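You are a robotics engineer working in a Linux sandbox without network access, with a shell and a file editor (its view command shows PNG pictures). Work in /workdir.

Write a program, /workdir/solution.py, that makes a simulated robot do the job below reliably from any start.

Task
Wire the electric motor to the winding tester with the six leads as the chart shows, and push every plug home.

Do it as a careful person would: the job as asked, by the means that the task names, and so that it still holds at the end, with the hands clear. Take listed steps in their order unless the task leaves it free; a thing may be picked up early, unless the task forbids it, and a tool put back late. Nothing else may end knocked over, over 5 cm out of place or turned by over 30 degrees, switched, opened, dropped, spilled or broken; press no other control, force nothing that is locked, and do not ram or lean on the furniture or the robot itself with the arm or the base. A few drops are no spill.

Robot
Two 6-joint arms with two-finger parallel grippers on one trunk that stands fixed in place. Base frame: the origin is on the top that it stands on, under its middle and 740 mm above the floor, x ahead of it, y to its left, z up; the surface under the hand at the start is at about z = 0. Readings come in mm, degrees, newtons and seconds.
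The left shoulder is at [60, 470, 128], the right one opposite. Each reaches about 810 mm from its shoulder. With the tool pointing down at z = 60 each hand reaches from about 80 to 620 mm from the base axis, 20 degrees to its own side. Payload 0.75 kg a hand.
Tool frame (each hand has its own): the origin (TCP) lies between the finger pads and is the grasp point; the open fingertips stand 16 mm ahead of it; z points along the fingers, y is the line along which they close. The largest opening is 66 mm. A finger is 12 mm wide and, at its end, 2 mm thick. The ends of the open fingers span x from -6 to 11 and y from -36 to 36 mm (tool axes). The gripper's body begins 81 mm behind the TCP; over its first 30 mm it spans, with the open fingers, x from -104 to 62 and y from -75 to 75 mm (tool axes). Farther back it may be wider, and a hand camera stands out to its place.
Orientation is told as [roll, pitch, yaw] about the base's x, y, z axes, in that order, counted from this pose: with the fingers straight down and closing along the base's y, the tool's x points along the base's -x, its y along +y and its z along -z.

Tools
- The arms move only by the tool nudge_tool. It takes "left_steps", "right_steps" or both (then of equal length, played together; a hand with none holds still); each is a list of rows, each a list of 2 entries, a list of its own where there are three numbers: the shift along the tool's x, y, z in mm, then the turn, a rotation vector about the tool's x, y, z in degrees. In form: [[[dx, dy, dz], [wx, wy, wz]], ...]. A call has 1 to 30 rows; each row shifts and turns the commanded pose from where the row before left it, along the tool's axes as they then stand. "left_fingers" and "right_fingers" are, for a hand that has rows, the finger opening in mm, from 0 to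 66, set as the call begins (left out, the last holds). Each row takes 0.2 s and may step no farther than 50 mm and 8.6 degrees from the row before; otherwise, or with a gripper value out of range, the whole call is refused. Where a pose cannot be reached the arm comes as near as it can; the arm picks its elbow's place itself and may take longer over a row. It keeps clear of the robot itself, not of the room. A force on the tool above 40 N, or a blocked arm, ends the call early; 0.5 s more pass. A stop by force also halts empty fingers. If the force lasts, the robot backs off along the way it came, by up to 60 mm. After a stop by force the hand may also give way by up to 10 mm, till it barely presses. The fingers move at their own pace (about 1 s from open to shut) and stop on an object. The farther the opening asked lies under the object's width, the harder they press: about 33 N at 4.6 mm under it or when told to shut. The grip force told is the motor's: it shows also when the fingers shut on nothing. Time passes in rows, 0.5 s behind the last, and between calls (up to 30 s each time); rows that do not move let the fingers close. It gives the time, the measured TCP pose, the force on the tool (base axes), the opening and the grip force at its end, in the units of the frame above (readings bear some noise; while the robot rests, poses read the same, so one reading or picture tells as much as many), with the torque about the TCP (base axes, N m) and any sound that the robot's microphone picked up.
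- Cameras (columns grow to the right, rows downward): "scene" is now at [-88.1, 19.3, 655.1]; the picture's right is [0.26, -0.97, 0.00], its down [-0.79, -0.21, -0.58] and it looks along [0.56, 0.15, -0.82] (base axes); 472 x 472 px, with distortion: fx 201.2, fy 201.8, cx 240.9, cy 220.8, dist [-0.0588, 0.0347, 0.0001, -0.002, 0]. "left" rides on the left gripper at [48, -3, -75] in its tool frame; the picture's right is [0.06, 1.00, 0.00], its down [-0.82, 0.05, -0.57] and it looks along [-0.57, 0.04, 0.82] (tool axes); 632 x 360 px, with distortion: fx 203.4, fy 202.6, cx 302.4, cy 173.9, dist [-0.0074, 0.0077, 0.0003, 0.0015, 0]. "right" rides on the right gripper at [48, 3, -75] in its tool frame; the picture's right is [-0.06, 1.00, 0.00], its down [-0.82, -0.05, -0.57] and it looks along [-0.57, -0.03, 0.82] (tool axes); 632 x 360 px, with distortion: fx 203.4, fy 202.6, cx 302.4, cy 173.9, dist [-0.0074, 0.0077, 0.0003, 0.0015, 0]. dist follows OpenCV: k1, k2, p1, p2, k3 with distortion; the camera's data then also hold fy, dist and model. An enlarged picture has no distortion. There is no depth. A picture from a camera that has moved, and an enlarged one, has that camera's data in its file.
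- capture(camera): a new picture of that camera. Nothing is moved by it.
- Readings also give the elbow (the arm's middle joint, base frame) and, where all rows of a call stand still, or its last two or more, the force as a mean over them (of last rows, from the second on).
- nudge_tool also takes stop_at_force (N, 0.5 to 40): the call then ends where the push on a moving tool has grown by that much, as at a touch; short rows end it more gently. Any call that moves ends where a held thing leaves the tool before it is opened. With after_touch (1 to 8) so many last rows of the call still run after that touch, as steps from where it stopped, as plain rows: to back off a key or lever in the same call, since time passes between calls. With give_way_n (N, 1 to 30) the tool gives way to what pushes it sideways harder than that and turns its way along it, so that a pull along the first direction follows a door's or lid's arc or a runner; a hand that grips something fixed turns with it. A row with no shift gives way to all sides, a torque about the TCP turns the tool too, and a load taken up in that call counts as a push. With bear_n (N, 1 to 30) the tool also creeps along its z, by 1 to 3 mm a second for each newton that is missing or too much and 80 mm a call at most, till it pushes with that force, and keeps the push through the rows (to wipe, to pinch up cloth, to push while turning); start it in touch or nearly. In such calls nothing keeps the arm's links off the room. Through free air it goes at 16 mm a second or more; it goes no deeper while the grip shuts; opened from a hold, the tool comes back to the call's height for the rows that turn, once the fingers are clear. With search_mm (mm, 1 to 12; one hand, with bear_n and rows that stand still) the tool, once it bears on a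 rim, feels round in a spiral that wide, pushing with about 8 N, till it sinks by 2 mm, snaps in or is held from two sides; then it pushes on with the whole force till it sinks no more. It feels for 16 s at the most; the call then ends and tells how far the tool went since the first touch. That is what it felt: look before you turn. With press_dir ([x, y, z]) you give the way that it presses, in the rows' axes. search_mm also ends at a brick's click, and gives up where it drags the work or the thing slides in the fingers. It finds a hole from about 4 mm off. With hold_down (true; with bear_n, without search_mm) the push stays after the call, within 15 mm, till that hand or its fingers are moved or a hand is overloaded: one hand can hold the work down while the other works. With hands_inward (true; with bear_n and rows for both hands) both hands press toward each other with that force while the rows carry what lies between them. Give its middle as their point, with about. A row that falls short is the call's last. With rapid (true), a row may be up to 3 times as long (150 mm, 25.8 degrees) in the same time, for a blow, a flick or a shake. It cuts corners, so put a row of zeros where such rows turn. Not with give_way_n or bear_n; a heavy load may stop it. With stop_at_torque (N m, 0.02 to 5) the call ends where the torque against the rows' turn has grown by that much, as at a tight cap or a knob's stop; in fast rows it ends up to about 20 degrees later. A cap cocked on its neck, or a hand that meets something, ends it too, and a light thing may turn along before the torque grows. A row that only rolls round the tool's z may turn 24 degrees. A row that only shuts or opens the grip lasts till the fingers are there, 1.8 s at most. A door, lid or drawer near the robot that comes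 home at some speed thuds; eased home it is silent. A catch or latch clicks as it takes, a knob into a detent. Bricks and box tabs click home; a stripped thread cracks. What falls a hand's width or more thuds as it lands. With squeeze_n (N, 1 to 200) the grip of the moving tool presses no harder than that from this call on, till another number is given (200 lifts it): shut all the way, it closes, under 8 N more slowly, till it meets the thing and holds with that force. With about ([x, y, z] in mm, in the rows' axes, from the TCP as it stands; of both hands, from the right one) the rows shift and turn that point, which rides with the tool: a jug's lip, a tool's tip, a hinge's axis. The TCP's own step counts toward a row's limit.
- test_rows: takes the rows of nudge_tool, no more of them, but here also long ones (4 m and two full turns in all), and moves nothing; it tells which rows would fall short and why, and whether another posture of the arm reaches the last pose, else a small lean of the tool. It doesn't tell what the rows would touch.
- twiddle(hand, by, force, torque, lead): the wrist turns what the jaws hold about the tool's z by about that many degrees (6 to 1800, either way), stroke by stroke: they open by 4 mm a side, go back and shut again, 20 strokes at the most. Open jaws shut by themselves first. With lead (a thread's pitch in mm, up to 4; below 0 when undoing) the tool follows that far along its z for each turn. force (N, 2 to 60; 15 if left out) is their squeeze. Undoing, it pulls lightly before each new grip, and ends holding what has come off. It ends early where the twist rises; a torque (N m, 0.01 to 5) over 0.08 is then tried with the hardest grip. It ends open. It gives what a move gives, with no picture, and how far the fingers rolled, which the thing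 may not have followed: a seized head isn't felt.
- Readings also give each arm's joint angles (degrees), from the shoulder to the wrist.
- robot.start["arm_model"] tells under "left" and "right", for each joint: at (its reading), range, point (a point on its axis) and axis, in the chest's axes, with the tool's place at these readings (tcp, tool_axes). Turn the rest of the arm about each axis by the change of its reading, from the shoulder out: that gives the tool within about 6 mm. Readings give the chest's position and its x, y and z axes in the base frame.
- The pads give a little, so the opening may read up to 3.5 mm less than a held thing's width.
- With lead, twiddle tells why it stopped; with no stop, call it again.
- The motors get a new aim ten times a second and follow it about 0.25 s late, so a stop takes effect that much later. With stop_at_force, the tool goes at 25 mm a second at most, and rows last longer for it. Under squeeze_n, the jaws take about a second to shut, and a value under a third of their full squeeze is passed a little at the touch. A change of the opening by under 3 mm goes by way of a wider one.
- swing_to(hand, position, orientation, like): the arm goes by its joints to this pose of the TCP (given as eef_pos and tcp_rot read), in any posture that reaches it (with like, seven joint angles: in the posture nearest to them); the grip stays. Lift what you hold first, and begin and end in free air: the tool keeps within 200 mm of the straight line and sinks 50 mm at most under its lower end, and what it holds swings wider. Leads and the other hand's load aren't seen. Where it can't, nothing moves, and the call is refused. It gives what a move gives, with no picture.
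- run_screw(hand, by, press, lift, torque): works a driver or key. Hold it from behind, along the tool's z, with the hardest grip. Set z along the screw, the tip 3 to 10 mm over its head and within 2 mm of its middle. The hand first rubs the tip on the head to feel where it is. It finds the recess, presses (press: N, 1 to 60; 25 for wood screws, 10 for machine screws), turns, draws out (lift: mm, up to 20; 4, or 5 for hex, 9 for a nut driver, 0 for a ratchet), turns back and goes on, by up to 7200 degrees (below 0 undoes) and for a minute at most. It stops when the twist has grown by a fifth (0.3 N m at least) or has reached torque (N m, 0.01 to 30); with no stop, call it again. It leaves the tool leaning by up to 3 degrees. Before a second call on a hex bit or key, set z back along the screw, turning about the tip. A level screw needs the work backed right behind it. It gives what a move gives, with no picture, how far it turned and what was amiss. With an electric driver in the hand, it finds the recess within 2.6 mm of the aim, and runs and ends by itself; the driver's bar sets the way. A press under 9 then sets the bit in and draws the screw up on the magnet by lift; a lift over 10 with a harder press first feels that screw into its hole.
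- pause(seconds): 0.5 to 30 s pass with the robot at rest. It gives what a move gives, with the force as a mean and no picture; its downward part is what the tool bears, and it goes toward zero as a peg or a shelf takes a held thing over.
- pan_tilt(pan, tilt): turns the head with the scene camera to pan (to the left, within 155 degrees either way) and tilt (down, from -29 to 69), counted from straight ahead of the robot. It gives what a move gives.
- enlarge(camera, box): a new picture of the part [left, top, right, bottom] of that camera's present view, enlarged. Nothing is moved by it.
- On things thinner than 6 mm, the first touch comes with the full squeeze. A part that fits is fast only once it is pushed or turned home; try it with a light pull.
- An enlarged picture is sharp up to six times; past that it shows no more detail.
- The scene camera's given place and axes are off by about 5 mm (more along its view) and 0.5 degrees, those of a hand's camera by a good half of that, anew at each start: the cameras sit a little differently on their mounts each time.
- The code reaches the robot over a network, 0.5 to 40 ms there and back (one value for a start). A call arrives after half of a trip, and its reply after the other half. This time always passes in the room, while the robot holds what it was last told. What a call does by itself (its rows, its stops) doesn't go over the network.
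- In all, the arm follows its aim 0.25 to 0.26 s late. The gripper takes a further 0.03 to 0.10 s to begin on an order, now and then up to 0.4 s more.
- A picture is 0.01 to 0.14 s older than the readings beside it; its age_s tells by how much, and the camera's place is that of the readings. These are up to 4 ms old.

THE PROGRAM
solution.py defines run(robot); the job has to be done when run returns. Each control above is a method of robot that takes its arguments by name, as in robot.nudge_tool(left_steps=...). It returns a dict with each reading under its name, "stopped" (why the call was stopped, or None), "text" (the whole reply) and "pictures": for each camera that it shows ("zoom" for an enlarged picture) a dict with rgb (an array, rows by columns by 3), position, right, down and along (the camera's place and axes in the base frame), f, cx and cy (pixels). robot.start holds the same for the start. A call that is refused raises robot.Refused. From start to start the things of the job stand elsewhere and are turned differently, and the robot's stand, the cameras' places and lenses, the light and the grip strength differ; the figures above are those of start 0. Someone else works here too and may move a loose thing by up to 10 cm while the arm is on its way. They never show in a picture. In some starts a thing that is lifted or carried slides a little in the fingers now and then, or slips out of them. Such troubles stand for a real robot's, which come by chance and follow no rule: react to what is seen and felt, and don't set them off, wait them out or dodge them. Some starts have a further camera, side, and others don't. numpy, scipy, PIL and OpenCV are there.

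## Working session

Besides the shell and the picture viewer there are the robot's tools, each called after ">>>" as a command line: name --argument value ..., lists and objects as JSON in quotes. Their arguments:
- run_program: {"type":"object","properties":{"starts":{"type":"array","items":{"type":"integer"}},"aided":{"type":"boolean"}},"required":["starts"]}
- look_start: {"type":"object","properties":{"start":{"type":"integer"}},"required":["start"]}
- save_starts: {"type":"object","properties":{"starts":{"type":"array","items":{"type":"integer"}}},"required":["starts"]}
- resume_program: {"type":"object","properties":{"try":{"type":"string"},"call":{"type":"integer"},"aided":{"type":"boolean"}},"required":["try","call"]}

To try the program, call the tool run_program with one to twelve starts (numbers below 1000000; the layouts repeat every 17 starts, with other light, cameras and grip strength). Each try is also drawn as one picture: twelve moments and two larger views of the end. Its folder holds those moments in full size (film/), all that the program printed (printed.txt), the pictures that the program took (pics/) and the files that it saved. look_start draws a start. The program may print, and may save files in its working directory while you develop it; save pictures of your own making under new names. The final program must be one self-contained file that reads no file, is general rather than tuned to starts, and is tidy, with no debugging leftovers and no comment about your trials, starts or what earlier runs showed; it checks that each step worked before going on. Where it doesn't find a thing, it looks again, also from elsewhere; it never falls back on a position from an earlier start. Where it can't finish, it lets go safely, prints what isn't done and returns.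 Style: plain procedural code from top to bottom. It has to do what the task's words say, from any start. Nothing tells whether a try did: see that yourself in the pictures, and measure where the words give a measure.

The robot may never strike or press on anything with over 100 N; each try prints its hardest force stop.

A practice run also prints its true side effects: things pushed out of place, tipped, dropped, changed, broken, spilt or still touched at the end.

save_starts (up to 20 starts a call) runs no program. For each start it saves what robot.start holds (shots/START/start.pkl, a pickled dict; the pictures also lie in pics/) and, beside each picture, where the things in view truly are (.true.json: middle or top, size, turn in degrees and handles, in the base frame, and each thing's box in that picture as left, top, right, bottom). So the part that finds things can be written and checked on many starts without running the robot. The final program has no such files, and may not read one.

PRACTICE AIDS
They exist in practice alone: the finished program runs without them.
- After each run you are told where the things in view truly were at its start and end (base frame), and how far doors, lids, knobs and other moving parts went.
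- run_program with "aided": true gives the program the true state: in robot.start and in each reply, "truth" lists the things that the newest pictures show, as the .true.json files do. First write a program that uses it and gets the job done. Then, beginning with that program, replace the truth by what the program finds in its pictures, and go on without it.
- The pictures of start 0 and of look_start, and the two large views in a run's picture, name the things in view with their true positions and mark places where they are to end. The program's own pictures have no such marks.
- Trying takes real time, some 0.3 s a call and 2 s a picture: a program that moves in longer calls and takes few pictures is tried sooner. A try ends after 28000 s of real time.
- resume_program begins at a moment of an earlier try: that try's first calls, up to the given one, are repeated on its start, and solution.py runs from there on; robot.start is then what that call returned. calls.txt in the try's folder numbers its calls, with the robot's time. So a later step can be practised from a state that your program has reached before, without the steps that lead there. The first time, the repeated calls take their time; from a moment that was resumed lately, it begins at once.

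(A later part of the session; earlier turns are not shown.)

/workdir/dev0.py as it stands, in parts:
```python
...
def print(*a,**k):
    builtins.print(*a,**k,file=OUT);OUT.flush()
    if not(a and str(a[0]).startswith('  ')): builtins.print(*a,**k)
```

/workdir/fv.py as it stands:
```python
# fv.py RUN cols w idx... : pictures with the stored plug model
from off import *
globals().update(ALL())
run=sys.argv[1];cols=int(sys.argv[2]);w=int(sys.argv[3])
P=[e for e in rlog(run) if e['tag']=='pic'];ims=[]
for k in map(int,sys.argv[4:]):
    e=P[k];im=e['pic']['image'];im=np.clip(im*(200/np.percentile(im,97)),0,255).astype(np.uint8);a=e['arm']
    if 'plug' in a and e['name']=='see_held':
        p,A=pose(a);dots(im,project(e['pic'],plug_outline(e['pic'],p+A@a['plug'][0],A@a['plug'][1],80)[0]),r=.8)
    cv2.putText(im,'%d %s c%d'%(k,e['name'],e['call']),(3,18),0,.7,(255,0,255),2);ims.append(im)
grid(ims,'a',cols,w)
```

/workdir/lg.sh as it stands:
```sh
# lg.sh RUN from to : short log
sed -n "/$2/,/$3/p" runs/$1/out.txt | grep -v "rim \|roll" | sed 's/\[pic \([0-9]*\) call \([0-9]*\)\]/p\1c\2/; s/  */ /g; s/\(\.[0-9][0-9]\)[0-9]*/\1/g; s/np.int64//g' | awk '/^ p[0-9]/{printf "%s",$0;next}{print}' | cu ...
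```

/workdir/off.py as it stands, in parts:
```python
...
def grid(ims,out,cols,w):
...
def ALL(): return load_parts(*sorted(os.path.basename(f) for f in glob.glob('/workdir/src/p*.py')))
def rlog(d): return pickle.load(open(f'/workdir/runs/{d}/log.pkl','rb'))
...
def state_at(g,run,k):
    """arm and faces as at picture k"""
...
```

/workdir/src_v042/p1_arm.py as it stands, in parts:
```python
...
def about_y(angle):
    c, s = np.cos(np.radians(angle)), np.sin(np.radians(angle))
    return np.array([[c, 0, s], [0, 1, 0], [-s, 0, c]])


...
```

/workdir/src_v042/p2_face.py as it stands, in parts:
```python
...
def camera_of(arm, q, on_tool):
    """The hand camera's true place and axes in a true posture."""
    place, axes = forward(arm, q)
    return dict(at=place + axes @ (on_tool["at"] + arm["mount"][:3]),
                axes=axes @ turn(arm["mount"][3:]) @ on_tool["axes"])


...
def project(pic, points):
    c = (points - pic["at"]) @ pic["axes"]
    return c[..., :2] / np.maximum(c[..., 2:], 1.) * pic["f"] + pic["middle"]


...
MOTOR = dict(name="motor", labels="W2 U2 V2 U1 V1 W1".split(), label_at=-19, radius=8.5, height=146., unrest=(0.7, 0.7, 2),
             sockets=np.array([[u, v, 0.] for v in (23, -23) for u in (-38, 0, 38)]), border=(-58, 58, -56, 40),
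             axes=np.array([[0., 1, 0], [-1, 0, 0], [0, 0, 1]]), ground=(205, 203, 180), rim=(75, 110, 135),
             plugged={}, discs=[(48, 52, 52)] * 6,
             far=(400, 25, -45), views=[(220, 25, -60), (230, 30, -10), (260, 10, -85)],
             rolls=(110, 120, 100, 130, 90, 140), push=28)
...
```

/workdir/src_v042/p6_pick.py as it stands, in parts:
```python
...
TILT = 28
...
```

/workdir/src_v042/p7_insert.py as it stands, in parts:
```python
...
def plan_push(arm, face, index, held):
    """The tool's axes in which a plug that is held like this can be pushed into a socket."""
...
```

View /workdir/runs/042_start44/film.png

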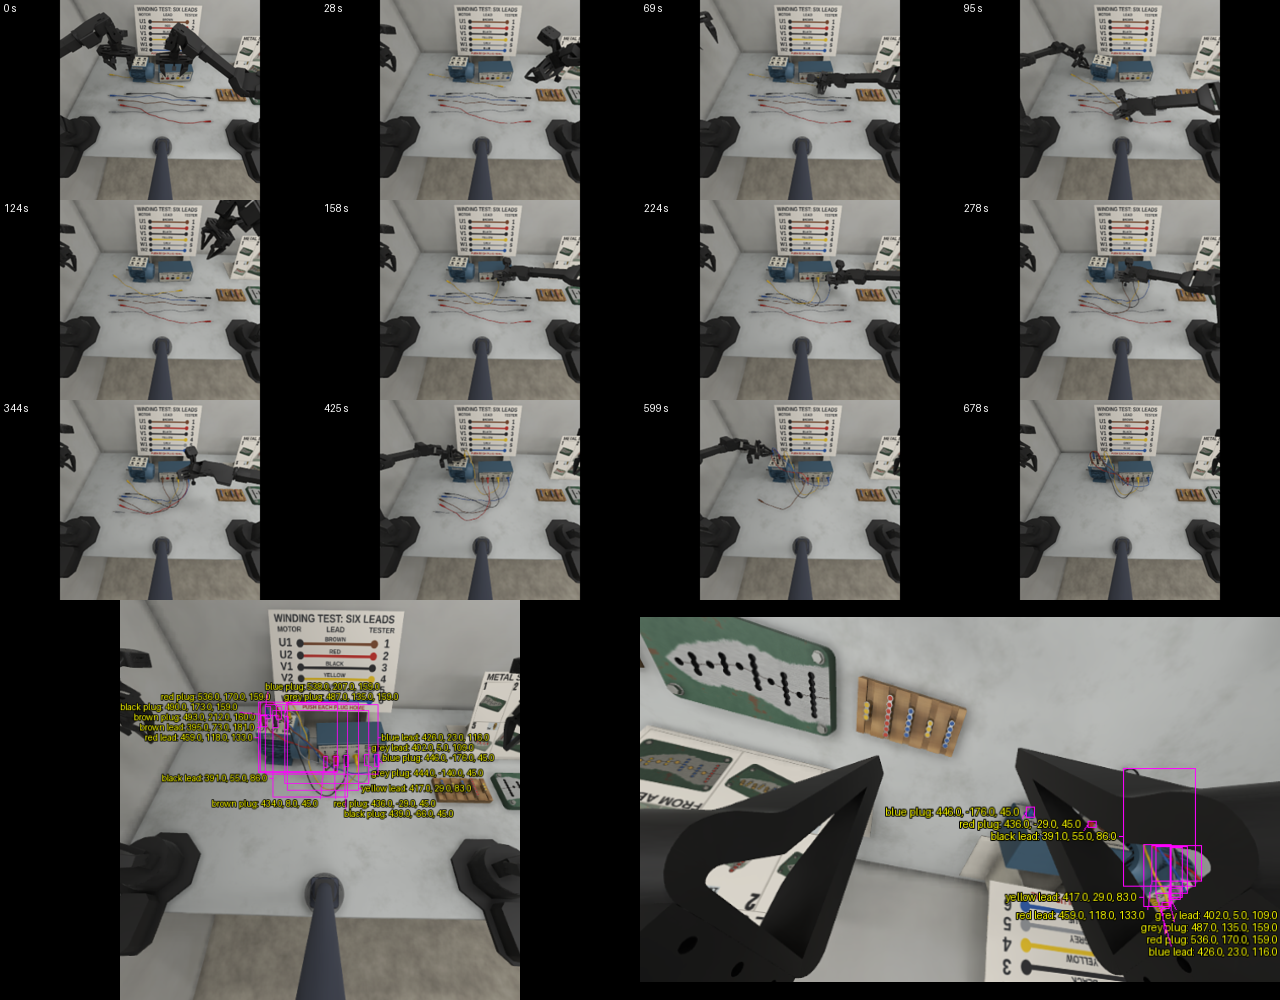

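>>> run_program --starts '[42,43,45,46,47,48,49,40]'

```text
start 42: the program ran to its end; ended at 650 s after 530 calls; force stops 0; side effects: none; picture: runs/043_start42/film.png
truly, at the start (base frame, mm): grey lead middle [174.0, -64.0, 2.0]; grey plug middle [109.0, 209.0, 6.0], turned -168.0 degrees; grey plug middle [239.0, -337.0, 6.0], turned -168.0 degrees; red lead middle [244.0, 78.0, 3.0]; red plug middle [245.0, 358.0, 6.0], turned 178.0 degrees; red plug middle [224.0, -201.0, 6.0], turned 174.0 degrees; brown lead middle [231.0, -21.0, 2.0]; brown plug middle [175.0, 252.0, 6.0], turned -173.0 degrees; brown plug middle [286.0, -295.0, 6.0], turned -173.0 degrees; blue lead middle [312.0, 94.0, 2.0]; blue plug middle [316.0, 375.0, 6.0], turned 178.0 degrees; blue plug middle [309.0, -187.0, 6.0], turned 178.0 degrees; black lead middle [353.0, 48.0, 2.0]; black plug middle [350.0, 329.0, 6.0], turned 179.0 degrees; black plug middle [356.0, -233.0, 6.0], turned 179.0 degrees; yellow lead middle [429.0, 51.0, 2.0]
truly, at the end (base frame, mm): grey lead middle [408.0, 2.0, 109.0]; grey plug middle [482.0, 128.0, 159.0], turned -74.0 degrees; grey plug middle [439.0, -153.0, 45.0], turned -87.0 degrees; red lead middle [417.0, 86.0, 119.0]; red plug middle [532.0, 161.0, 159.0], turned -76.0 degrees; red plug middle [434.0, -43.0, 45.0], turned -88.0 degrees; brown lead middle [451.0, 45.0, 182.0]; brown plug middle [491.0, 203.0, 159.0], turned -75.0 degrees; brown plug middle [432.0, -6.0, 45.0], turned -88.0 degrees; blue lead middle [424.0, 10.0, 127.0]; blue plug middle [536.0, 198.0, 159.0], turned -32.0 degrees; blue plug middle [441.0, -190.0, 45.0], turned -88.0 degrees; black lead middle [380.0, 46.0, 93.0]; black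 plug middle [486.0, 166.0, 159.0], turned -31.0 degrees; black plug middle [436.0, -80.0, 45.0], turned -88.0 degrees; yellow lead middle [412.0, 18.0, 84.0]
lean 0.12 68
t yellow 1 38
t black 1 40
t blue 1 35
t brown 1 35
t grey 1 36
t red 1 35
left hand: stopped in row 3 (left hand): the force on the tool changed by as much as was asked; the commanded pose now lies on the row's line, as far along as the tool got
m yellow 1 52
m grey 1 37
m red 1 38
m black 1 33
m blue 1 32
m brown 1 38
All six leads are plugged home at both ends.

start 43: the program ran to its end; ended at 639 s after 540 calls; force stops 0; side effects: none; picture: runs/043_start43/film.png
truly, at the start (base frame, mm): grey lead middle [180.0, 28.0, 2.0]; grey plug middle [125.0, 303.0, 6.0], turned -170.0 degrees; grey plug middle [236.0, -247.0, 6.0], turned -170.0 degrees; red lead middle [253.0, 154.0, 3.0]; red plug middle [272.0, 433.0, 6.0], turned 177.0 degrees; red plug middle [219.0, -122.0, 6.0], turned 178.0 degrees; brown lead middle [245.0, -2.0, 2.0]; brown plug middle [202.0, 272.0, 6.0], turned -177.0 degrees; brown plug middle [290.0, -278.0, 6.0], turned -175.0 degrees; blue lead middle [302.0, 139.0, 2.0]; blue plug middle [303.0, 420.0, 6.0], turned 179.0 degrees; blue plug middle [302.0, -142.0, 6.0], turned 179.0 degrees; black lead middle [392.0, 44.0, 3.0]; black plug middle [354.0, 320.0, 6.0], turned -172.0 degrees; black plug middle [437.0, -229.0, 6.0], turned -168.0 degrees; yellow lead middle [415.0, 133.0, 3.0]
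truly, at the end (base frame, mm): grey lead middle [377.0, 47.0, 111.0]; grey plug middle [469.0, 161.0, 159.0], turned -65.0 degrees; grey plug middle [422.0, -101.0, 45.0], turned -89.0 degrees; red lead middle [388.0, 109.0, 127.0]; red plug middle [514.0, 200.0, 159.0], turned -63.0 degrees; red plug middle [420.0, 10.0, 45.0], turned -89.0 degrees; brown lead middle [371.0, 91.0, 157.0]; brown plug middle [467.0, 236.0, 159.0], turned -24.0 degrees; brown plug middle [419.0, 47.0, 45.0], turned -90.0 degrees; blue lead middle [397.0, 56.0, 121.0]; blue plug middle [513.0, 237.0, 159.0], turned -24.0 degrees; blue plug middle [422.0, -137.0, 45.0], turned -90.0 degrees; black lead middle [376.0, 93.0, 82.0]; black plug middle [468.0, 199.0, 159.0], turned -75.0 degrees; black plug middle [420.0, -27.0, 45.0], turned -90.0 degrees; yellow lead middle [391.0, 75.0, 82.0]
lean 0.19 70
t black 1 34
t yellow 1 37
t blue 1 36
t brown 1 35
t grey 1 39
t red 1 33
m yellow 1 52
m grey 1 47
m red 1 36
m black 1 36
m blue 1 34
m brown 1 38
All six leads are plugged home at both ends.

start 45: the program ran to its end; ended at 638 s after 549 calls; force stops 0; side effects: none; picture: runs/043_start45/film.png
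truly, at the start (base frame, mm): grey lead middle [208.0, -96.0, 2.0]; grey plug middle [209.0, 185.0, 6.0], turned 179.0 degrees; grey plug middle [208.0, -377.0, 6.0], turned 178.0 degrees; red lead middle [228.0, 42.0, 2.0]; red plug middle [216.0, 322.0, 6.0], turned -179.0 degrees; red plug middle [240.0, -239.0, 6.0], turned -180.0 degrees; brown lead middle [266.0, -60.0, 4.0]; brown plug middle [315.0, 214.0, 6.0], turned 167.0 degrees; brown plug middle [243.0, -338.0, 6.0], turned 174.0 degrees; blue lead middle [272.0, 29.0, 3.0]; blue plug middle [280.0, 307.0, 6.0], turned 169.0 degrees; blue plug middle [276.0, -250.0, 6.0], turned -108.0 degrees; black lead middle [330.0, -8.0, 2.0]; black plug middle [328.0, 273.0, 6.0], turned -177.0 degrees; black plug middle [317.0, -289.0, 6.0], turned 175.0 degrees; yellow lead middle [364.0, 100.0, 2.0]
truly, at the end (base frame, mm): grey lead middle [388.0, 19.0, 93.0]; grey plug middle [468.0, 128.0, 159.0], turned -71.0 degrees; grey plug middle [421.0, -151.0, 45.0], turned -91.0 degrees; red lead middle [389.0, 84.0, 86.0]; red plug middle [514.0, 166.0, 159.0], turned -71.0 degrees; red plug middle [422.0, -40.0, 45.0], turned -90.0 degrees; brown lead middle [401.0, 35.0, 138.0]; brown plug middle [469.0, 204.0, 159.0], turned -26.0 degrees; brown plug middle [422.0, -3.0, 45.0], turned -92.0 degrees; blue lead middle [408.0, 13.0, 125.0]; blue plug middle [514.0, 203.0, 159.0], turned -69.0 degrees; blue plug middle [420.0, -188.0, 45.0], turned -91.0 degrees; black lead middle [377.0, 51.0, 82.0]; black plug middle [468.0, 166.0, 159.0], turned -26.0 degrees; black plug middle [422.0, -77.0, 45.0], turned -92.0 degrees; yellow lead middle [397.0, 24.0, 85.0]
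lean 0.31 23
t yellow 1 39
t black 1 35
t blue 1 38
t brown 1 40
t red 1 36
t grey 1 43
m yellow 1 38
m grey 1 66
m red 1 52
m black 1 33
m blue 1 37
left hand: stopped in row 8 (left hand): the held thing left the tool; the commanded pose is now the measured one
m brown 1 56
All six leads are plugged home at both ends.

start 46: the program ran to its end; ended at 615 s after 554 calls; force stops 0; side effects: none; picture: runs/043_start46/film.png
truly, at the start (base frame, mm): grey lead middle [202.0, 37.0, 2.0]; grey plug middle [181.0, 318.0, 6.0], turned -177.0 degrees; grey plug middle [223.0, -243.0, 6.0], turned -177.0 degrees; red lead middle [268.0, 111.0, 2.0]; red plug middle [273.0, 392.0, 6.0], turned 178.0 degrees; red plug middle [264.0, -170.0, 6.0], turned 178.0 degrees; brown lead middle [301.0, -10.0, 2.0]; brown plug middle [297.0, 271.0, 6.0], turned 180.0 degrees; brown plug middle [307.0, -291.0, 6.0], turned 180.0 degrees; blue lead middle [326.0, 129.0, 2.0]; blue plug middle [333.0, 410.0, 6.0], turned 178.0 degrees; blue plug middle [321.0, -152.0, 6.0], turned 178.0 degrees; black lead middle [369.0, -29.0, 2.0]; black plug middle [357.0, 252.0, 6.0], turned -179.0 degrees; black plug middle [382.0, -310.0, 6.0], turned -179.0 degrees; yellow lead middle [405.0, 59.0, 2.0]
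truly, at the end (base frame, mm): grey lead middle [425.0, -16.0, 106.0]; grey plug middle [481.0, 109.0, 159.0], turned -24.0 degrees; grey plug middle [433.0, -151.0, 45.0], turned -96.0 degrees; red lead middle [401.0, 79.0, 88.0]; red plug middle [526.0, 149.0, 159.0], turned -69.0 degrees; red plug middle [443.0, -41.0, 45.0], turned -95.0 degrees; brown lead middle [392.0, 38.0, 123.0]; brown plug middle [478.0, 185.0, 159.0], turned -24.0 degrees; brown plug middle [447.0, -4.0, 45.0], turned -96.0 degrees; blue lead middle [416.0, 8.0, 116.0]; blue plug middle [524.0, 187.0, 159.0], turned -27.0 degrees; blue plug middle [430.0, -188.0, 45.0], turned -96.0 degrees; black lead middle [383.0, 37.0, 86.0]; black plug middle [480.0, 147.0, 159.0], turned -25.0 degrees; black plug middle [440.0, -78.0, 45.0], turned -96.0 degrees; yellow lead middle [411.0, 18.0, 84.0]
lean 0.36 23
right hand: stopped in row 3 (right hand): the force on the tool changed by as much as was asked; the commanded pose now lies on the row's line, as far along as the tool got
t yellow 1 84
t black 1 38
t blue 1 37
t brown 1 37
t red 1 38
t grey 1 38
m yellow 1 40
m grey 1 37
m red 1 56
m black 1 39
m blue 1 37
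m brown 1 37
All six leads are plugged home at both ends.

start 47: the program ran to its end; ended at 656 s after 542 calls; force stops 0; side effects: none; picture: runs/043_start47/film.png
truly, at the start (base frame, mm): grey lead middle [198.0, 2.0, 3.0]; grey plug middle [150.0, 267.0, 6.0], turned 173.0 degrees; grey plug middle [238.0, -262.0, 6.0], turned 163.0 degrees; red lead middle [196.0, 73.0, 2.0]; red plug middle [203.0, 354.0, 6.0], turned 178.0 degrees; red plug middle [189.0, -207.0, 6.0], turned 178.0 degrees; brown lead middle [280.0, 69.0, 2.0]; brown plug middle [282.0, 350.0, 6.0], turned 178.0 degrees; brown plug middle [279.0, -212.0, 6.0], turned 178.0 degrees; blue lead middle [316.0, 135.0, 2.0]; blue plug middle [311.0, 415.0, 6.0], turned -180.0 degrees; blue plug middle [322.0, -146.0, 6.0], turned -180.0 degrees; black lead middle [363.0, 4.0, 2.0]; black plug middle [405.0, 282.0, 6.0], turned 170.0 degrees; black plug middle [322.0, -274.0, 6.0], turned 170.0 degrees; yellow lead middle [443.0, 189.0, 2.0]
truly, at the end (base frame, mm): grey lead middle [389.0, 81.0, 110.0]; grey plug middle [490.0, 183.0, 159.0], turned -70.0 degrees; grey plug middle [419.0, -78.0, 45.0], turned -100.0 degrees; red lead middle [409.0, 158.0, 112.0]; red plug middle [536.0, 221.0, 159.0], turned -70.0 degrees; red plug middle [438.0, 31.0, 45.0], turned -99.0 degrees; brown lead middle [386.0, 125.0, 158.0]; brown plug middle [489.0, 259.0, 159.0], turned -23.0 degrees; brown plug middle [444.0, 68.0, 45.0], turned -100.0 degrees; blue lead middle [407.0, 87.0, 118.0]; blue plug middle [535.0, 259.0, 159.0], turned -25.0 degrees; blue plug middle [414.0, -114.0, 45.0], turned -100.0 degrees; black lead middle [372.0, 127.0, 94.0]; black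 plug middle [490.0, 221.0, 159.0], turned -37.0 degrees; black plug middle [432.0, -5.0, 45.0], turned -100.0 degrees; yellow lead middle [413.0, 99.0, 84.0]
lean 0.24 68
t yellow 1 39
t black 1 38
t blue 1 38
t brown 1 35
t grey 1 35
t red 1 34
m yellow 1 52
m grey 1 35
m red 1 36
m black 1 37
m blue 1 47
m brown 1 35
All six leads are plugged home at both ends.

start 48: the program ran to its end; ended at 583 s after 493 calls; force stops 0; side effects: none; picture: runs/043_start48/film.png
truly, at the start (base frame, mm): grey lead middle [176.0, -71.0, 2.0]; grey plug middle [206.0, 209.0, 6.0], turned 174.0 degrees; grey plug middle [147.0, -350.0, 6.0], turned 173.0 degrees; red lead middle [181.0, 2.0, 3.0]; red plug middle [168.0, 277.0, 6.0], turned 170.0 degrees; red plug middle [192.0, -275.0, 6.0], turned 173.0 degrees; brown lead middle [387.0, 95.0, 2.0]; brown plug middle [352.0, 371.0, 6.0], turned -175.0 degrees; brown plug middle [420.0, -183.0, 6.0], turned -174.0 degrees; blue lead middle [320.0, 115.0, 4.0]; blue plug middle [321.0, 393.0, 6.0], turned 168.0 degrees; blue plug middle [315.0, -164.0, 6.0], turned 172.0 degrees; black lead middle [275.0, -61.0, 2.0]; black plug middle [342.0, 208.0, 6.0], turned 144.0 degrees; black plug middle [241.0, -338.0, 6.0], turned 169.0 degrees; yellow lead middle [394.0, 88.0, 3.0]
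truly, at the end (base frame, mm): grey lead middle [402.0, 9.0, 94.0]; grey plug middle [481.0, 131.0, 159.0], turned -73.0 degrees; grey plug middle [444.0, -145.0, 45.0], turned -87.0 degrees; red lead middle [395.0, 82.0, 91.0]; red plug middle [528.0, 167.0, 159.0], turned -74.0 degrees; red plug middle [437.0, -34.0, 45.0], turned -87.0 degrees; brown lead middle [411.0, 103.0, 97.0]; brown plug middle [484.0, 207.0, 159.0], turned -73.0 degrees; brown plug middle [436.0, 3.0, 45.0], turned -88.0 degrees; blue lead middle [425.0, 17.0, 116.0]; blue plug middle [530.0, 205.0, 159.0], turned -28.0 degrees; blue plug middle [445.0, -181.0, 45.0], turned -88.0 degrees; black lead middle [372.0, 45.0, 110.0]; black plug middle [483.0, 169.0, 159.0], turned -74.0 degrees; black plug middle [440.0, -71.0, 45.0], turned -86.0 degrees; yellow lead middle [417.0, 44.0, 77.0]
lean 0.15 23
t brown 1 54
t yellow 1 36
t blue 1 34
t black 1 35
t red 1 35
t grey 1 40
m yellow 1 33
m grey 1 39
m red 1 36
m black 1 34
m blue 1 39
m brown 1 42
All six leads are plugged home at both ends.

start 49: the program ran to its end; ended at 1059 s after 801 calls; force stops 0; side effects: none; picture: runs/043_start49/film.png
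truly, at the start (base frame, mm): grey lead middle [111.0, -11.0, 2.0]; grey plug middle [149.0, 268.0, 6.0], turned 171.0 degrees; grey plug middle [72.0, -289.0, 6.0], turned 171.0 degrees; red lead middle [199.0, 97.0, 2.0]; red plug middle [197.0, 378.0, 6.0], turned 179.0 degrees; red plug middle [201.0, -184.0, 6.0], turned 179.0 degrees; brown lead middle [238.0, 62.0, 2.0]; brown plug middle [239.0, 343.0, 6.0], turned 179.0 degrees; brown plug middle [239.0, -219.0, 6.0], turned 179.0 degrees; blue lead middle [267.0, 125.0, 2.0]; blue plug middle [267.0, 406.0, 6.0], turned 179.0 degrees; blue plug middle [269.0, -156.0, 6.0], turned 179.0 degrees; black lead middle [297.0, 28.0, 2.0]; black plug middle [297.0, 309.0, 6.0], turned 179.0 degrees; black plug middle [298.0, -253.0, 6.0], turned 179.0 degrees; yellow lead middle [366.0, 91.0, 2.0]
truly, at the end (base frame, mm): grey lead middle [341.0, 6.0, 96.0]; grey plug middle [407.0, 164.0, 159.0], turned 21.0 degrees; grey plug middle [372.0, -110.0, 45.0], turned -94.0 degrees; red lead middle [327.0, 118.0, 88.0]; red plug middle [451.0, 203.0, 159.0], turned -70.0 degrees; red plug middle [378.0, 1.0, 45.0], turned -96.0 degrees; brown lead middle [329.0, 83.0, 91.0]; brown plug middle [404.0, 239.0, 159.0], turned -73.0 degrees; brown plug middle [382.0, 38.0, 45.0], turned -95.0 degrees; blue lead middle [349.0, 58.0, 103.0]; blue plug middle [449.0, 241.0, 159.0], turned -32.0 degrees; blue plug middle [370.0, -146.0, 45.0], turned -96.0 degrees; black lead middle [318.0, 64.0, 83.0]; black plug middle [405.0, 202.0, 159.0], turned -40.0 degrees; black plug middle [376.0, -36.0, 45.0], turned -95.0 degrees; yellow lead middle [211.0, 12.0, 18.0]
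lean 0.16 62
t black 1 37
t blue 1 41
t brown 1 66
t red 1 37
t yellow 1 65
t grey 1 44
m yellow 0 21
m grey 1 37
m red 1 36
m black 1 34
m blue 1 38
m brown 1 37
m yellow 0 124
dev cap

start 40: the program ran to its end; ended at 592 s after 517 calls; force stops 0; side effects: none; picture: runs/043_start40/film.png
truly, at the start (base frame, mm): grey lead middle [165.0, -97.0, 3.0]; grey plug middle [136.0, 181.0, 6.0], turned -177.0 degrees; grey plug middle [206.0, -374.0, 6.0], turned -175.0 degrees; red lead middle [169.0, 21.0, 4.0]; red plug middle [132.0, 297.0, 6.0], turned -175.0 degrees; red plug middle [196.0, -254.0, 6.0], turned -121.0 degrees; brown lead middle [179.0, 6.0, 3.0]; brown plug middle [227.0, 282.0, 6.0], turned 169.0 degrees; brown plug middle [131.0, -269.0, 6.0], turned 171.0 degrees; blue lead middle [271.0, 75.0, 4.0]; blue plug middle [270.0, 355.0, 6.0], turned 180.0 degrees; blue plug middle [279.0, -205.0, 6.0], turned -172.0 degrees; black lead middle [274.0, -13.0, 2.0]; black plug middle [289.0, 267.0, 6.0], turned 178.0 degrees; black plug middle [261.0, -293.0, 6.0], turned 179.0 degrees; yellow lead middle [317.0, -16.0, 2.0]
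truly, at the end (base frame, mm): grey lead middle [322.0, 28.0, 109.0]; grey plug middle [427.0, 134.0, 159.0], turned 107.0 degrees; grey plug middle [366.0, -126.0, 45.0], turned -90.0 degrees; red lead middle [333.0, 104.0, 114.0]; red plug middle [473.0, 172.0, 159.0], turned -71.0 degrees; red plug middle [366.0, -15.0, 45.0], turned -88.0 degrees; brown lead middle [318.0, 129.0, 102.0]; brown plug middle [428.0, 209.0, 159.0], turned -69.0 degrees; brown plug middle [365.0, 22.0, 45.0], turned 90.0 degrees; blue lead middle [349.0, 43.0, 99.0]; blue plug middle [473.0, 209.0, 159.0], turned -23.0 degrees; blue plug middle [366.0, -162.0, 45.0], turned -92.0 degrees; black lead middle [335.0, 61.0, 90.0]; black plug middle [428.0, 171.0, 159.0], turned 62.0 degrees; black plug middle [365.0, -52.0, 45.0], turned -89.0 degrees; yellow lead middle [386.0, 35.0, 88.0]
lean 0.25 23
t yellow 1 42
t blue 1 38
t black 1 38
t grey 1 44
t red 1 39
t brown 1 39
m yellow 1 37
m grey 1 48
m red 1 32
m black 1 39
m blue 1 49
m brown 1 36
All six leads are plugged home at both ends.
```

```bash
cd /workdir; bash lg.sh 043_start49 "calibration" "== tester black" | cut -c1-120; echo ....; bash lg.sh 043_start49 "== tester yellow" "== tester grey" | grep -v push; echo ....;  bash lg.sh 043_start49 "== motor yellow" "== motor grey" | head -40
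```

```text
 calibration 10 0.32
 snap survey at call 23
 lean [2.18 0.19] [433.91 204.74 147.12] 2.96
 p10c25 p11c27 seen {'brown': (0.46, array([240., 342.])), 'red': (0.49, array([198., 378.])), 'black': (0.4, array([298
 lean [2.18 0.19] [433.91 204.74 147.12] 2.96
 p12c29 candidate 0.41 [ 345.5 -182.5 6. ] 264.0
 p13c30 on table 0.41 1.00 [ 345.39 -186.02 6.14] -95 0
 on table 0.33 0.60 [ 345.9 -179.96 5.95] 86 -1
 grasp 57.0 (28, 0, -12)
 p14c32 on table 0.29 1.00 [ 345.13 -189.88 7.22] -95 1
 closed 5.9 [0.14 0.46 3.4 ] [-4.9 -6.5 13.9] yellow
 shaft 45 10.5 [ 0.68 0.27 -0.02]
 raise 12 [ 0.04 -6.89 12.91] [ -2.7 3.5 -12.8] 10.5
 raise 12 [ 0.48 -6.87 14.39] [ -6.1 2. -16.4] 10.5
 raise 16.5 [ 0.88 -7.37 16.13] [ -1.8 -1.6 -19.9] 10.5
 draw [ 293.39 -138.74 0. ] [-2.7 -4.6 0.3] 5.6 [-2.8, -2.0, -19.7] [410.9, 284.5, 88.9]
 draw [ 241.18 -122.35 0. ] [ 3.5 4.9 -1.3] 5.6 [-0.2, -1.4, -19.5] [411.2, 284.2, 89.4]
 draw [192.83 -96.72 0. ] [-0.7 -5.3 0.2] 5.6 [0.4, -3.6, -19.9] [411.3, 284.1, 89.9]
 draw [ 181.89 -113.46 0. ] [ 2.4 6.7 -1. ] 5.6 [0.5, -2.9, -19.6] [411.4, 284.0, 90.2]
 draw [ 170.94 -130.2 0. ] [ 1.2 5.9 -1.4] 5.6 [-0.4, -2.8, -19.4] [411.4, 283.7, 90.5]
 draw [ 160. -146.94 0. ] [ 1.6 4.9 -1. ] 5.6 [0.7, -3.2, -20.2] [411.5, 283.6, 90.7]
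 draw [ 160. -171.94 0. ] [ 0.5 5.7 -2. ] 5.6 [0.2, -2.4, -19.2] [411.6, 283.5, 91.0]
 draw [ 160. -196.94 0. ] [ 1.8 5.8 -1.2] 5.6 [0.7, -2.7, -19.2] [411.7, 283.3, 91.2]
 lowered [-0.6 0.98 -0.33] [-3. 5.9 12.9]
 p15c62 face 1.00 of 0.89 [-4.4 -0.09 -2.09] [ 0.21 -2.02 -0.69]
 lean [ 0.16 -0.04] [429.5 204.65 145.02] 2.27
 snap freed at call 62
lean 0.16 62
 p16c65 p17c67 seen {'brown': (0.5, array([ 242., -214.])), 'red': (0.52, array([ 204., -178.])), 'black': (0.5, array([
 snap t_black_67 at call 67
 == tester black 0
....
 == tester yellow 4
 p48c250 candidate 0.47 [ 167.5 -177.5 6. ] 282.0
 p49c251 on table 0.41 0.96 [ 168.6 -180.45 9.06] -79 5
 on table 0.33 0.57 [ 166.68 -174.75 6.11] 99 -1
 grasp 33.0 (28, 0, 0)
 p50c253 on table 0.44 0.93 [ 167.76 -182.51 7.15] -81 -1
 closed 10.8 [0.6 0.37 0.81] [-0.8 1.6 10.2] yellow
 p51c259 held 0.97 [-24.34 -0.06 25.85] [-50.94 -0.1 26.25] [-24.23 0. 26.02]
 p52c261 face 1.00 of 0.61 [0.19 0.38 0.24] [ 0.06 -0.05 -0.08]
 p53c264 held 0.95 [-24.38 -0.29 25.85] [-51. -0.45 26.11] [-24.34 -0.06 25.85]
 socket 0.52 [ 0.6 0.8 -0. ]
 p54c276 held 0.96 [-24.5 -0.3 25.45] [-51.29 -0.52 25.54] [-24.38 -0.29 25.85]
 socket 0.54 [ 0.6 0.6 -0. ]
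 p55c292 held 0.93 [-24.55 -0.31 25.38] [-51.35 -0.46 25.42] [-24.5 -0.3 25.45]
 socket 0.54 [ 0.6 1. -0. ]
 p56c313 face 1.00 of 0.76 [-0.24 -0.29 -0.5 ] [-0.03 0.04 0.03]
 gap 0.51 [0. 0.5 0.5]
t yellow 1 65
 snap t_grey_313 at call 313
 == tester grey 5
....
 == motor yellow 6
 p64c360 candidate 0.26 [368.5 305.5 6. ] 48.0
 p65c361 on table 0.40 0.99 [368.3 305.56 6.19] 51 -1
 on table 0.34 0.66 [364.48 300.9 6.27] -129 0
 grasp 57.0 None
 == motor yellow 7
 p66c363 candidate 0.25 [368.5 304.5 6. ] 48.0
 p67c364 on table 0.39 0.98 [367.98 304.7 9.25] 51 -3
 on table 0.31 0.64 [364.1 299.98 9.88] -128 -13
 grasp 57.0 None
 == motor yellow 8
 p68c366 candidate 0.26 [368.5 304.5 6. ] 48.0
 p69c367 on table 0.37 0.99 [367.91 304.94 9.19] 50 -2
 on table 0.31 0.63 [364.04 300.26 9.82] -129 3
 grasp 57.0 None
 == motor yellow 9
 p70c369 candidate 0.26 [370.5 307.5 6. ] 48.0
 p71c370 on table 0.36 0.97 [367.74 304.63 9.11] 50 -3
 on table 0.31 0.63 [363.84 299.89 9.84] -128 -12
 grasp 57.0 None
 == motor yellow 10
 p72c372 candidate 0.26 [369.5 305.5 6. ] 48.0
 p73c373 on table 0.42 0.98 [368.57 305. 6.22] 51 0
 on table 0.35 0.63 [364.8 300.37 5.93] -129 0
 grasp 57.0 None
 == motor yellow 11
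 p74c375 candidate 0.26 [370.5 307.5 6. ] 48.0
 p75c376 on table 0.41 0.98 [368.05 304.84 9.09] 50 -3
 on table 0.33 0.65 [364.15 300.2 9.54] -129 -13
 grasp 57.0 None
 == motor yellow 12
 p76c378 candidate 0.26 [368.5 304.5 6. ] 48.0
 p77c379 on table 0.40 0.99 [367.94 304.52 8.89] 51 -2
 on table 0.34 0.66 [364.5 300.19 5.83] -130 0
 grasp 57.0 None
m yellow 0 21
 snap m_grey_379 at call 379
 == motor grey 13
 == motor yellow 18
 p108c563 candidate 0.40 [414.5 360.5 6. ] 36.0
```

```bash
cd /workdir && python fv.py 043_start49 2 632 10 64 65 108; bash lg.sh 043_start49 "== motor yellow 18" "zzz" | grep -v "^ on table" | cut -c1-130 | head -90
```

```text
 == motor yellow 18
 p108c563 candidate 0.40 [414.5 360.5 6. ] 36.0
 p109c564 on table 0.38 0.98 [412.4 359.09 9.17] 36 -2
 grasp 33.0 (20, -15, 0)
 p110c566 on table 0.48 0.99 [408.72 359.19 7.16] 35 -2
 closed 11.2 [-0.38 -0.65 -1.04] [-0.9 -0.1 1.8] yellow
 p111c571 held 0.96 [-27.79 0.14 22.88] [-54.21 -0.24 18.57] [-28.11 0. 22.52]
 p112c577 face 0.90 of 0.41 [ 0.83 -0.37 0.08] [-0.05 -0.11 -0.11]
 == motor yellow 19
 p113c579 candidate 0.34 [283.5 350.5 6. ] 48.0
 p114c580 on table 0.37 0.96 [283.86 350.61 5.72] 45 1
 grasp 33.0 (28, 0, 0)
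 p115c582 on table 0.41 0.98 [279.8 348.4 6.72] 45 -2
 closed 10.8 [ 1.15 -1.24 1.31] [-0.7 0.5 4.4] yellow
 p116c589 held 0.91 [-23.95 0.3 26.27] [-51.01 0.03 26.1 ] [-23.87 0. 26.38]
 p117c595 face 0.92 of 0.48 [-0.63 -0.13 -0.24] [-0. 0.04 0.1 ]
 == motor yellow 20
 p118c597 candidate 0.45 [284.5 281.5 6. ] 18.0
 p119c598 on table 0.41 0.97 [284.67 281.46 5.13] 18 -2
 grasp 33.0 (28, 0, 0)
 p120c600 on table 0.43 0.99 [280.89 279.57 7.53] 17 -2
 closed 10.8 [ 0.15 -0.41 -1.05] [-1.1 -2.3 8.4] yellow
 p121c605 held 0.98 [-24.35 0.27 24.72] [-50.86 0.01 26.39] [-24.81 0. 24.22]
 p122c611 face 0.91 of 0.49 [-0.19 0.41 -0. ] [0.02 0. 0.03]
 == motor yellow 21
 p123c613 candidate 0.44 [284.5 233.5 6. ] 6.0
 p124c614 on table 0.42 0.91 [285.84 233.94 6.63] 9 4
 grasp 33.0 (28, 0, 0)
 p125c616 on table 0.45 1.00 [281.77 232.08 7.84] 8 -2
 closed 10.8 [-0.02 -0.62 0.48] [-1.3 -1. 6.1] yellow
 p126c622 held 0.94 [-24.81 0.08 26.28] [-50.99 -0.31 26.14] [-24.31 0. 25.56]
 p127c628 face 0.89 of 0.43 [ 0.54 -0.29 0.14] [-0. -0.04 -0. ]
 == motor yellow 22
 p128c630 candidate 0.50 [287.5 204.5 6. ] 6.0
 p129c631 on table 0.37 0.91 [289.25 205.61 10.33] 5 -13
 grasp 33.0 (34, 0, 0)
 p130c633 on table 0.39 0.97 [286.14 203.3 8.31] 7 -2
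 closed 10.8 [-0.2 -0.94 -0.51] [ 0.6 -1.6 6.3] yellow
 p131c638 held 0.94 [-21.36 0.09 27.06] [-48.07 -0.3 31.19] [-22.38 0. 26.87]
 p132c644 face 0.92 of 0.48 [-0.51 0.19 0.06] [-0.08 0.08 -0.02]
 == motor yellow 23
 p133c646 p134c648 p135c650 candidate 0.41 [292.5 174.5 6. ] 12.0
 p136c651 on table 0.36 0.85 [292.67 175.08 5.8 ] 11 1
 grasp 33.0 (28, 0, 0)
 p137c653 on table 0.44 0.97 [288.22 173.95 8.12] 10 -1
 closed 10.8 [ 0.25 0.11 -0.85] [ 0.3 -0.4 5.7] yellow
 p138c658 held 0.88 [-24.1 0.04 24.64] [-50.82 -0.35 26.47] [-24.6 0. 23.93]
 p139c664 face 0.90 of 0.46 [ 0.03 -0.25 -0.09] [ 0.02 -0.04 0.01]
 == motor yellow 24
 p140c666 p141c668 p142c670 candidate 0.37 [207.5 148.5 6. ] 48.0
 p143c671 on table 0.37 0.98 [207.22 150.61 5.63] 50 -2
 grasp 33.0 (28, 0, 0)
 p144c673 on table 0.44 0.96 [203.67 147.54 8.71] 50 -2
 closed 10.8 [-1.25 1.56 -0.04] [-2.4 1.1 9.4] yellow
 p145c679 held 0.91 [-23.73 0.62 24.66] [-50.57 0.61 26.94] [-24.48 0. 24.09]
 p146c685 face 0.91 of 0.46 [0.3 0.16 0.02] [ 0.04 -0.01 0.05]
m yellow 0 124
 p147c688 face 0.98 of 0.71 [-0.06 -0.22 -0.42] [-0.05 0.05 -0.03]
 gap 0.48 [-0.5 -1. -0.5]
 gap 0.46 [-0.5 -0.5 -1.5]
 gap 0.31 [1. 1. 1.]
 gap 0.50 [0. 0.5 1. ]
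 gap 0.51 [-0. 0.5 -0. ]
 gap 0.36 [0. 1. 0.5]
 p148c691 face 0.90 of 0.48 [-0.11 -0.09 -0.04] [ 0.04 0.02 -0.05]
 gap 0.41 [0. 0. 0.]
 gap 0.55 [-0.5 -0.5 0. ]
 gap 0.58 [-1. 0. 1.]
 gap 0.50 [ 1. -0. -1.5]
 gap 0.57 [0. 0. 0.]
 snap m_yellow_693 at call 693
 == motor yellow 25
 p149c695 p150c697 p151c699 candidate 0.38 [229.5 132.5 6. ] 42.0
 p152c700 on table 0.41 0.98 [230.32 134.02 5.64] 43 -2
 grasp 33.0 (28, 0, 0)
 p153c702 on table 0.38 0.96 [226.86 131.37 8.55] 42 -2
 closed 10.8 [-0.73 1.02 -0.07] [-3.5 -0.3 9.6] yellow
 p154c707 held 0.91 [-24.1 0.41 24.65] [-50.73 0.25 26.64] [-24.68 0. 24.33]
 p155c713 face 0.90 of 0.48 [-0.19 -0.02 0.11] [-0.01 0.02 -0.05]
 == motor yellow 26
 p156c715 p157c717 p158c719 candidate 0.47 [263.5 115.5 6. ] 18.0
 p159c720 on table 0.44 0.88 [265.5 116.97 10.97] 19 11
 grasp 33.0 (28, 0, 0)
 p160c722 on table 0.37 0.94 [261.17 115.56 13.73] 19 6
 closed 11.2 [-0. -0.1 0.08] [-0.1 -0.2 3.5] yellow
 p161c727 held 0.82 [-24.09 0.35 22.39] [-50.92 0.14 26.27] [-24.58 0. 22.32]
 p162c733 face 0.91 of 0.48 [ 0.01 0.33 -0.32] [ 0. -0.05 0.08]
 == motor yellow 27
 p163c735 p164c737 p165c739 candidate 0.22 [287.5 97.5 6. ] 0.0
 p166c740 on table 0.30 0.66 [288.3 99.91 9.4 ] 5 -9
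```

View /workdir/v/a.png

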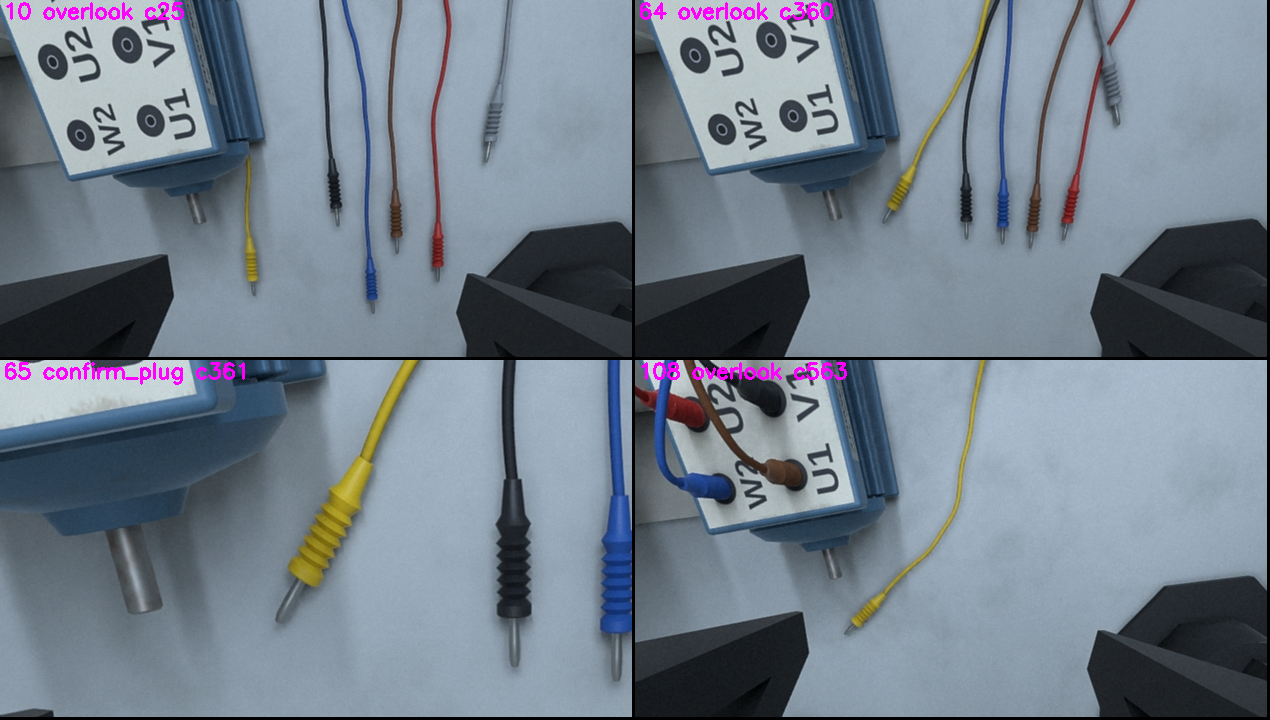

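```bash
cd /workdir && cat > feas2.py <<'E'
from off import *
g=ALL();globals().update(g);np.set_printoptions(precision=0,suppress=True,linewidth=200)
g['print']=lambda *a:None
way=about_y(TILT)@[-1,0,0];held=(np.array([-24.3,0,26]),way)
for run in ('043_start49','043_start46','042_start36','042_start33','043_start47'):
    P=[e for e in rlog(run) if e['tag']=='pic'];arms={e['hand']:e['arm'] for e in P}
    state_at(g,run,len(P)-1);print(run,MOTOR['place'])
    for i,l in enumerate(MOTOR['labels']):
        MOTOR['plugged']={k:'x' for k in range(6) if k!=i};out=[]
        for h in ('left','right'):
            ok=[]
            for r in range(-180,180,10):
                MOTOR['rolls']=(r,)
                if plan_push(arms[h],MOTOR,i,held) is not None: ok.append(r)
            out.append(ok)
        print('  ',l,out)
E
python feas2.py
```

```text
043_start49 [429. 205. 145.]
   W2 [[-180, 70, 80, 90, 100, 110, 120, 130, 170], []]
   U2 [[-180], []]
   V2 [[-180, -170, -160, -130], [-130]]
   U1 [[-180, -170, -160, 70, 80, 90, 100, 110, 120, 130, 160, 170], []]
   V1 [[-180, -170, -160, 90, 160, 170], []]
   W1 [[-180, -170, -160, -150, -140, -130, -120, 160, 170], [-150, -140, -130, -110]]
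043_start46 [504. 151. 148.]
   W2 [[-180, 70, 80, 90, 100, 110, 120, 130, 170], []]
   U2 [[-180], []]
   V2 [[-180, -170, -160], []]
   U1 [[-180, -170, -160, 60, 70, 80, 90, 100, 110, 120, 160, 170], []]
   V1 [[-180, -170, -160, 90, 160, 170], []]
   W1 [[-180, -170, -160, -150, -140, 160, 170], [-160, -150, -140]]
042_start36 [480. 274. 147.]
   W2 [[-180, 70, 80, 90, 100, 110, 120, 130], []]
   U2 [[-180], []]
   V2 [[-180, -170, -160, -130], []]
   U1 [[-180, -170, -160, 70, 80, 90, 100, 110, 120, 130, 140, 170], []]
   V1 [[-180, -170, -160, 90, 170], []]
   W1 [[-180, -170, -160, -150, -140, -130, -120, -110, 170], []]
042_start33 [403. 166. 145.]
   W2 [[-180, 70, 80, 90, 100, 110, 120, 160, 170], []]
   U2 [[-180, 90], []]
   V2 [[-180, -170, -160], [-170, -160]]
   U1 [[-180, -170, -160, 60, 70, 80, 90, 100, 110, 120, 170], []]
   V1 [[-180, -170, -160, 90, 160, 170], [-160]]
   W1 [[-180, -170, -160, -150, -140, -130, 160, 170], [-170, -160, -150, -140]]
043_start47 [515. 220. 145.]
   W2 [[-180, 70, 80, 90, 100, 110, 120, 130], []]
   U2 [[-180], []]
   V2 [[-180, -170, -160], []]
   U1 [[-180, -170, -160, 70, 80, 90, 100, 110, 120, 130, 140, 170], []]
   V1 [[-180, -170, -160, 90, 170], []]
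   W1 [[-180, -170, -160, -150, -140, -130, -120, 170], []]
```

```bash
cd /workdir && cat > mv.py <<'E'
from off import *
import cv2
g=ALL();globals().update(g)
ims=[]
for run,ks in (('043_start49',(64,65,0)),('043_start47',(1,3,7))):
  for k in ks:
    P=[e for e in rlog(run) if e['tag']=='pic'];e=P[k]
    if k<10: state_at(g,run,10)
    else: state_at(g,run,k)
    pic=e['pic']
    if k<10:
        a=[x['arm'] for x in P if x['hand']==e['hand']][-1];pic=dict(pic,**camera_of(a,e['arm']['read']+a['offset'],a['lens']))
    im=np.clip(pic['image']*(220/np.percentile(pic['image'],97)),0,255).astype(np.uint8)
    W=lambda p:MOTOR['place']+np.array(p,float)@MOTOR['turned'].T
    def line(p,col):
        cv2.polylines(im,[(project(pic,W(p))*8).astype(np.int32)],False,col,1,cv2.LINE_AA,3)
    t=np.radians(np.arange(0,361,6))
    for u,r,col in ((-58,55,(0,255,0)),(-66,52,(255,255,0)),(-76,22,(255,0,0)),(105,58,(0,255,255)),(55,58,(0,255,255))):
        line(np.c_[0*t+u,-10+r*np.cos(t),-83+r*np.sin(t)],col)
    line([(-50,-72,-136),(47,-72,-136),(47,-42,-136),(-50,-42,-136),(-50,-72,-136)],(255,0,255))
    ims.append(im)
grid(ims,'a',2,632)
E
python mv.py
```

```text
(no output)
```

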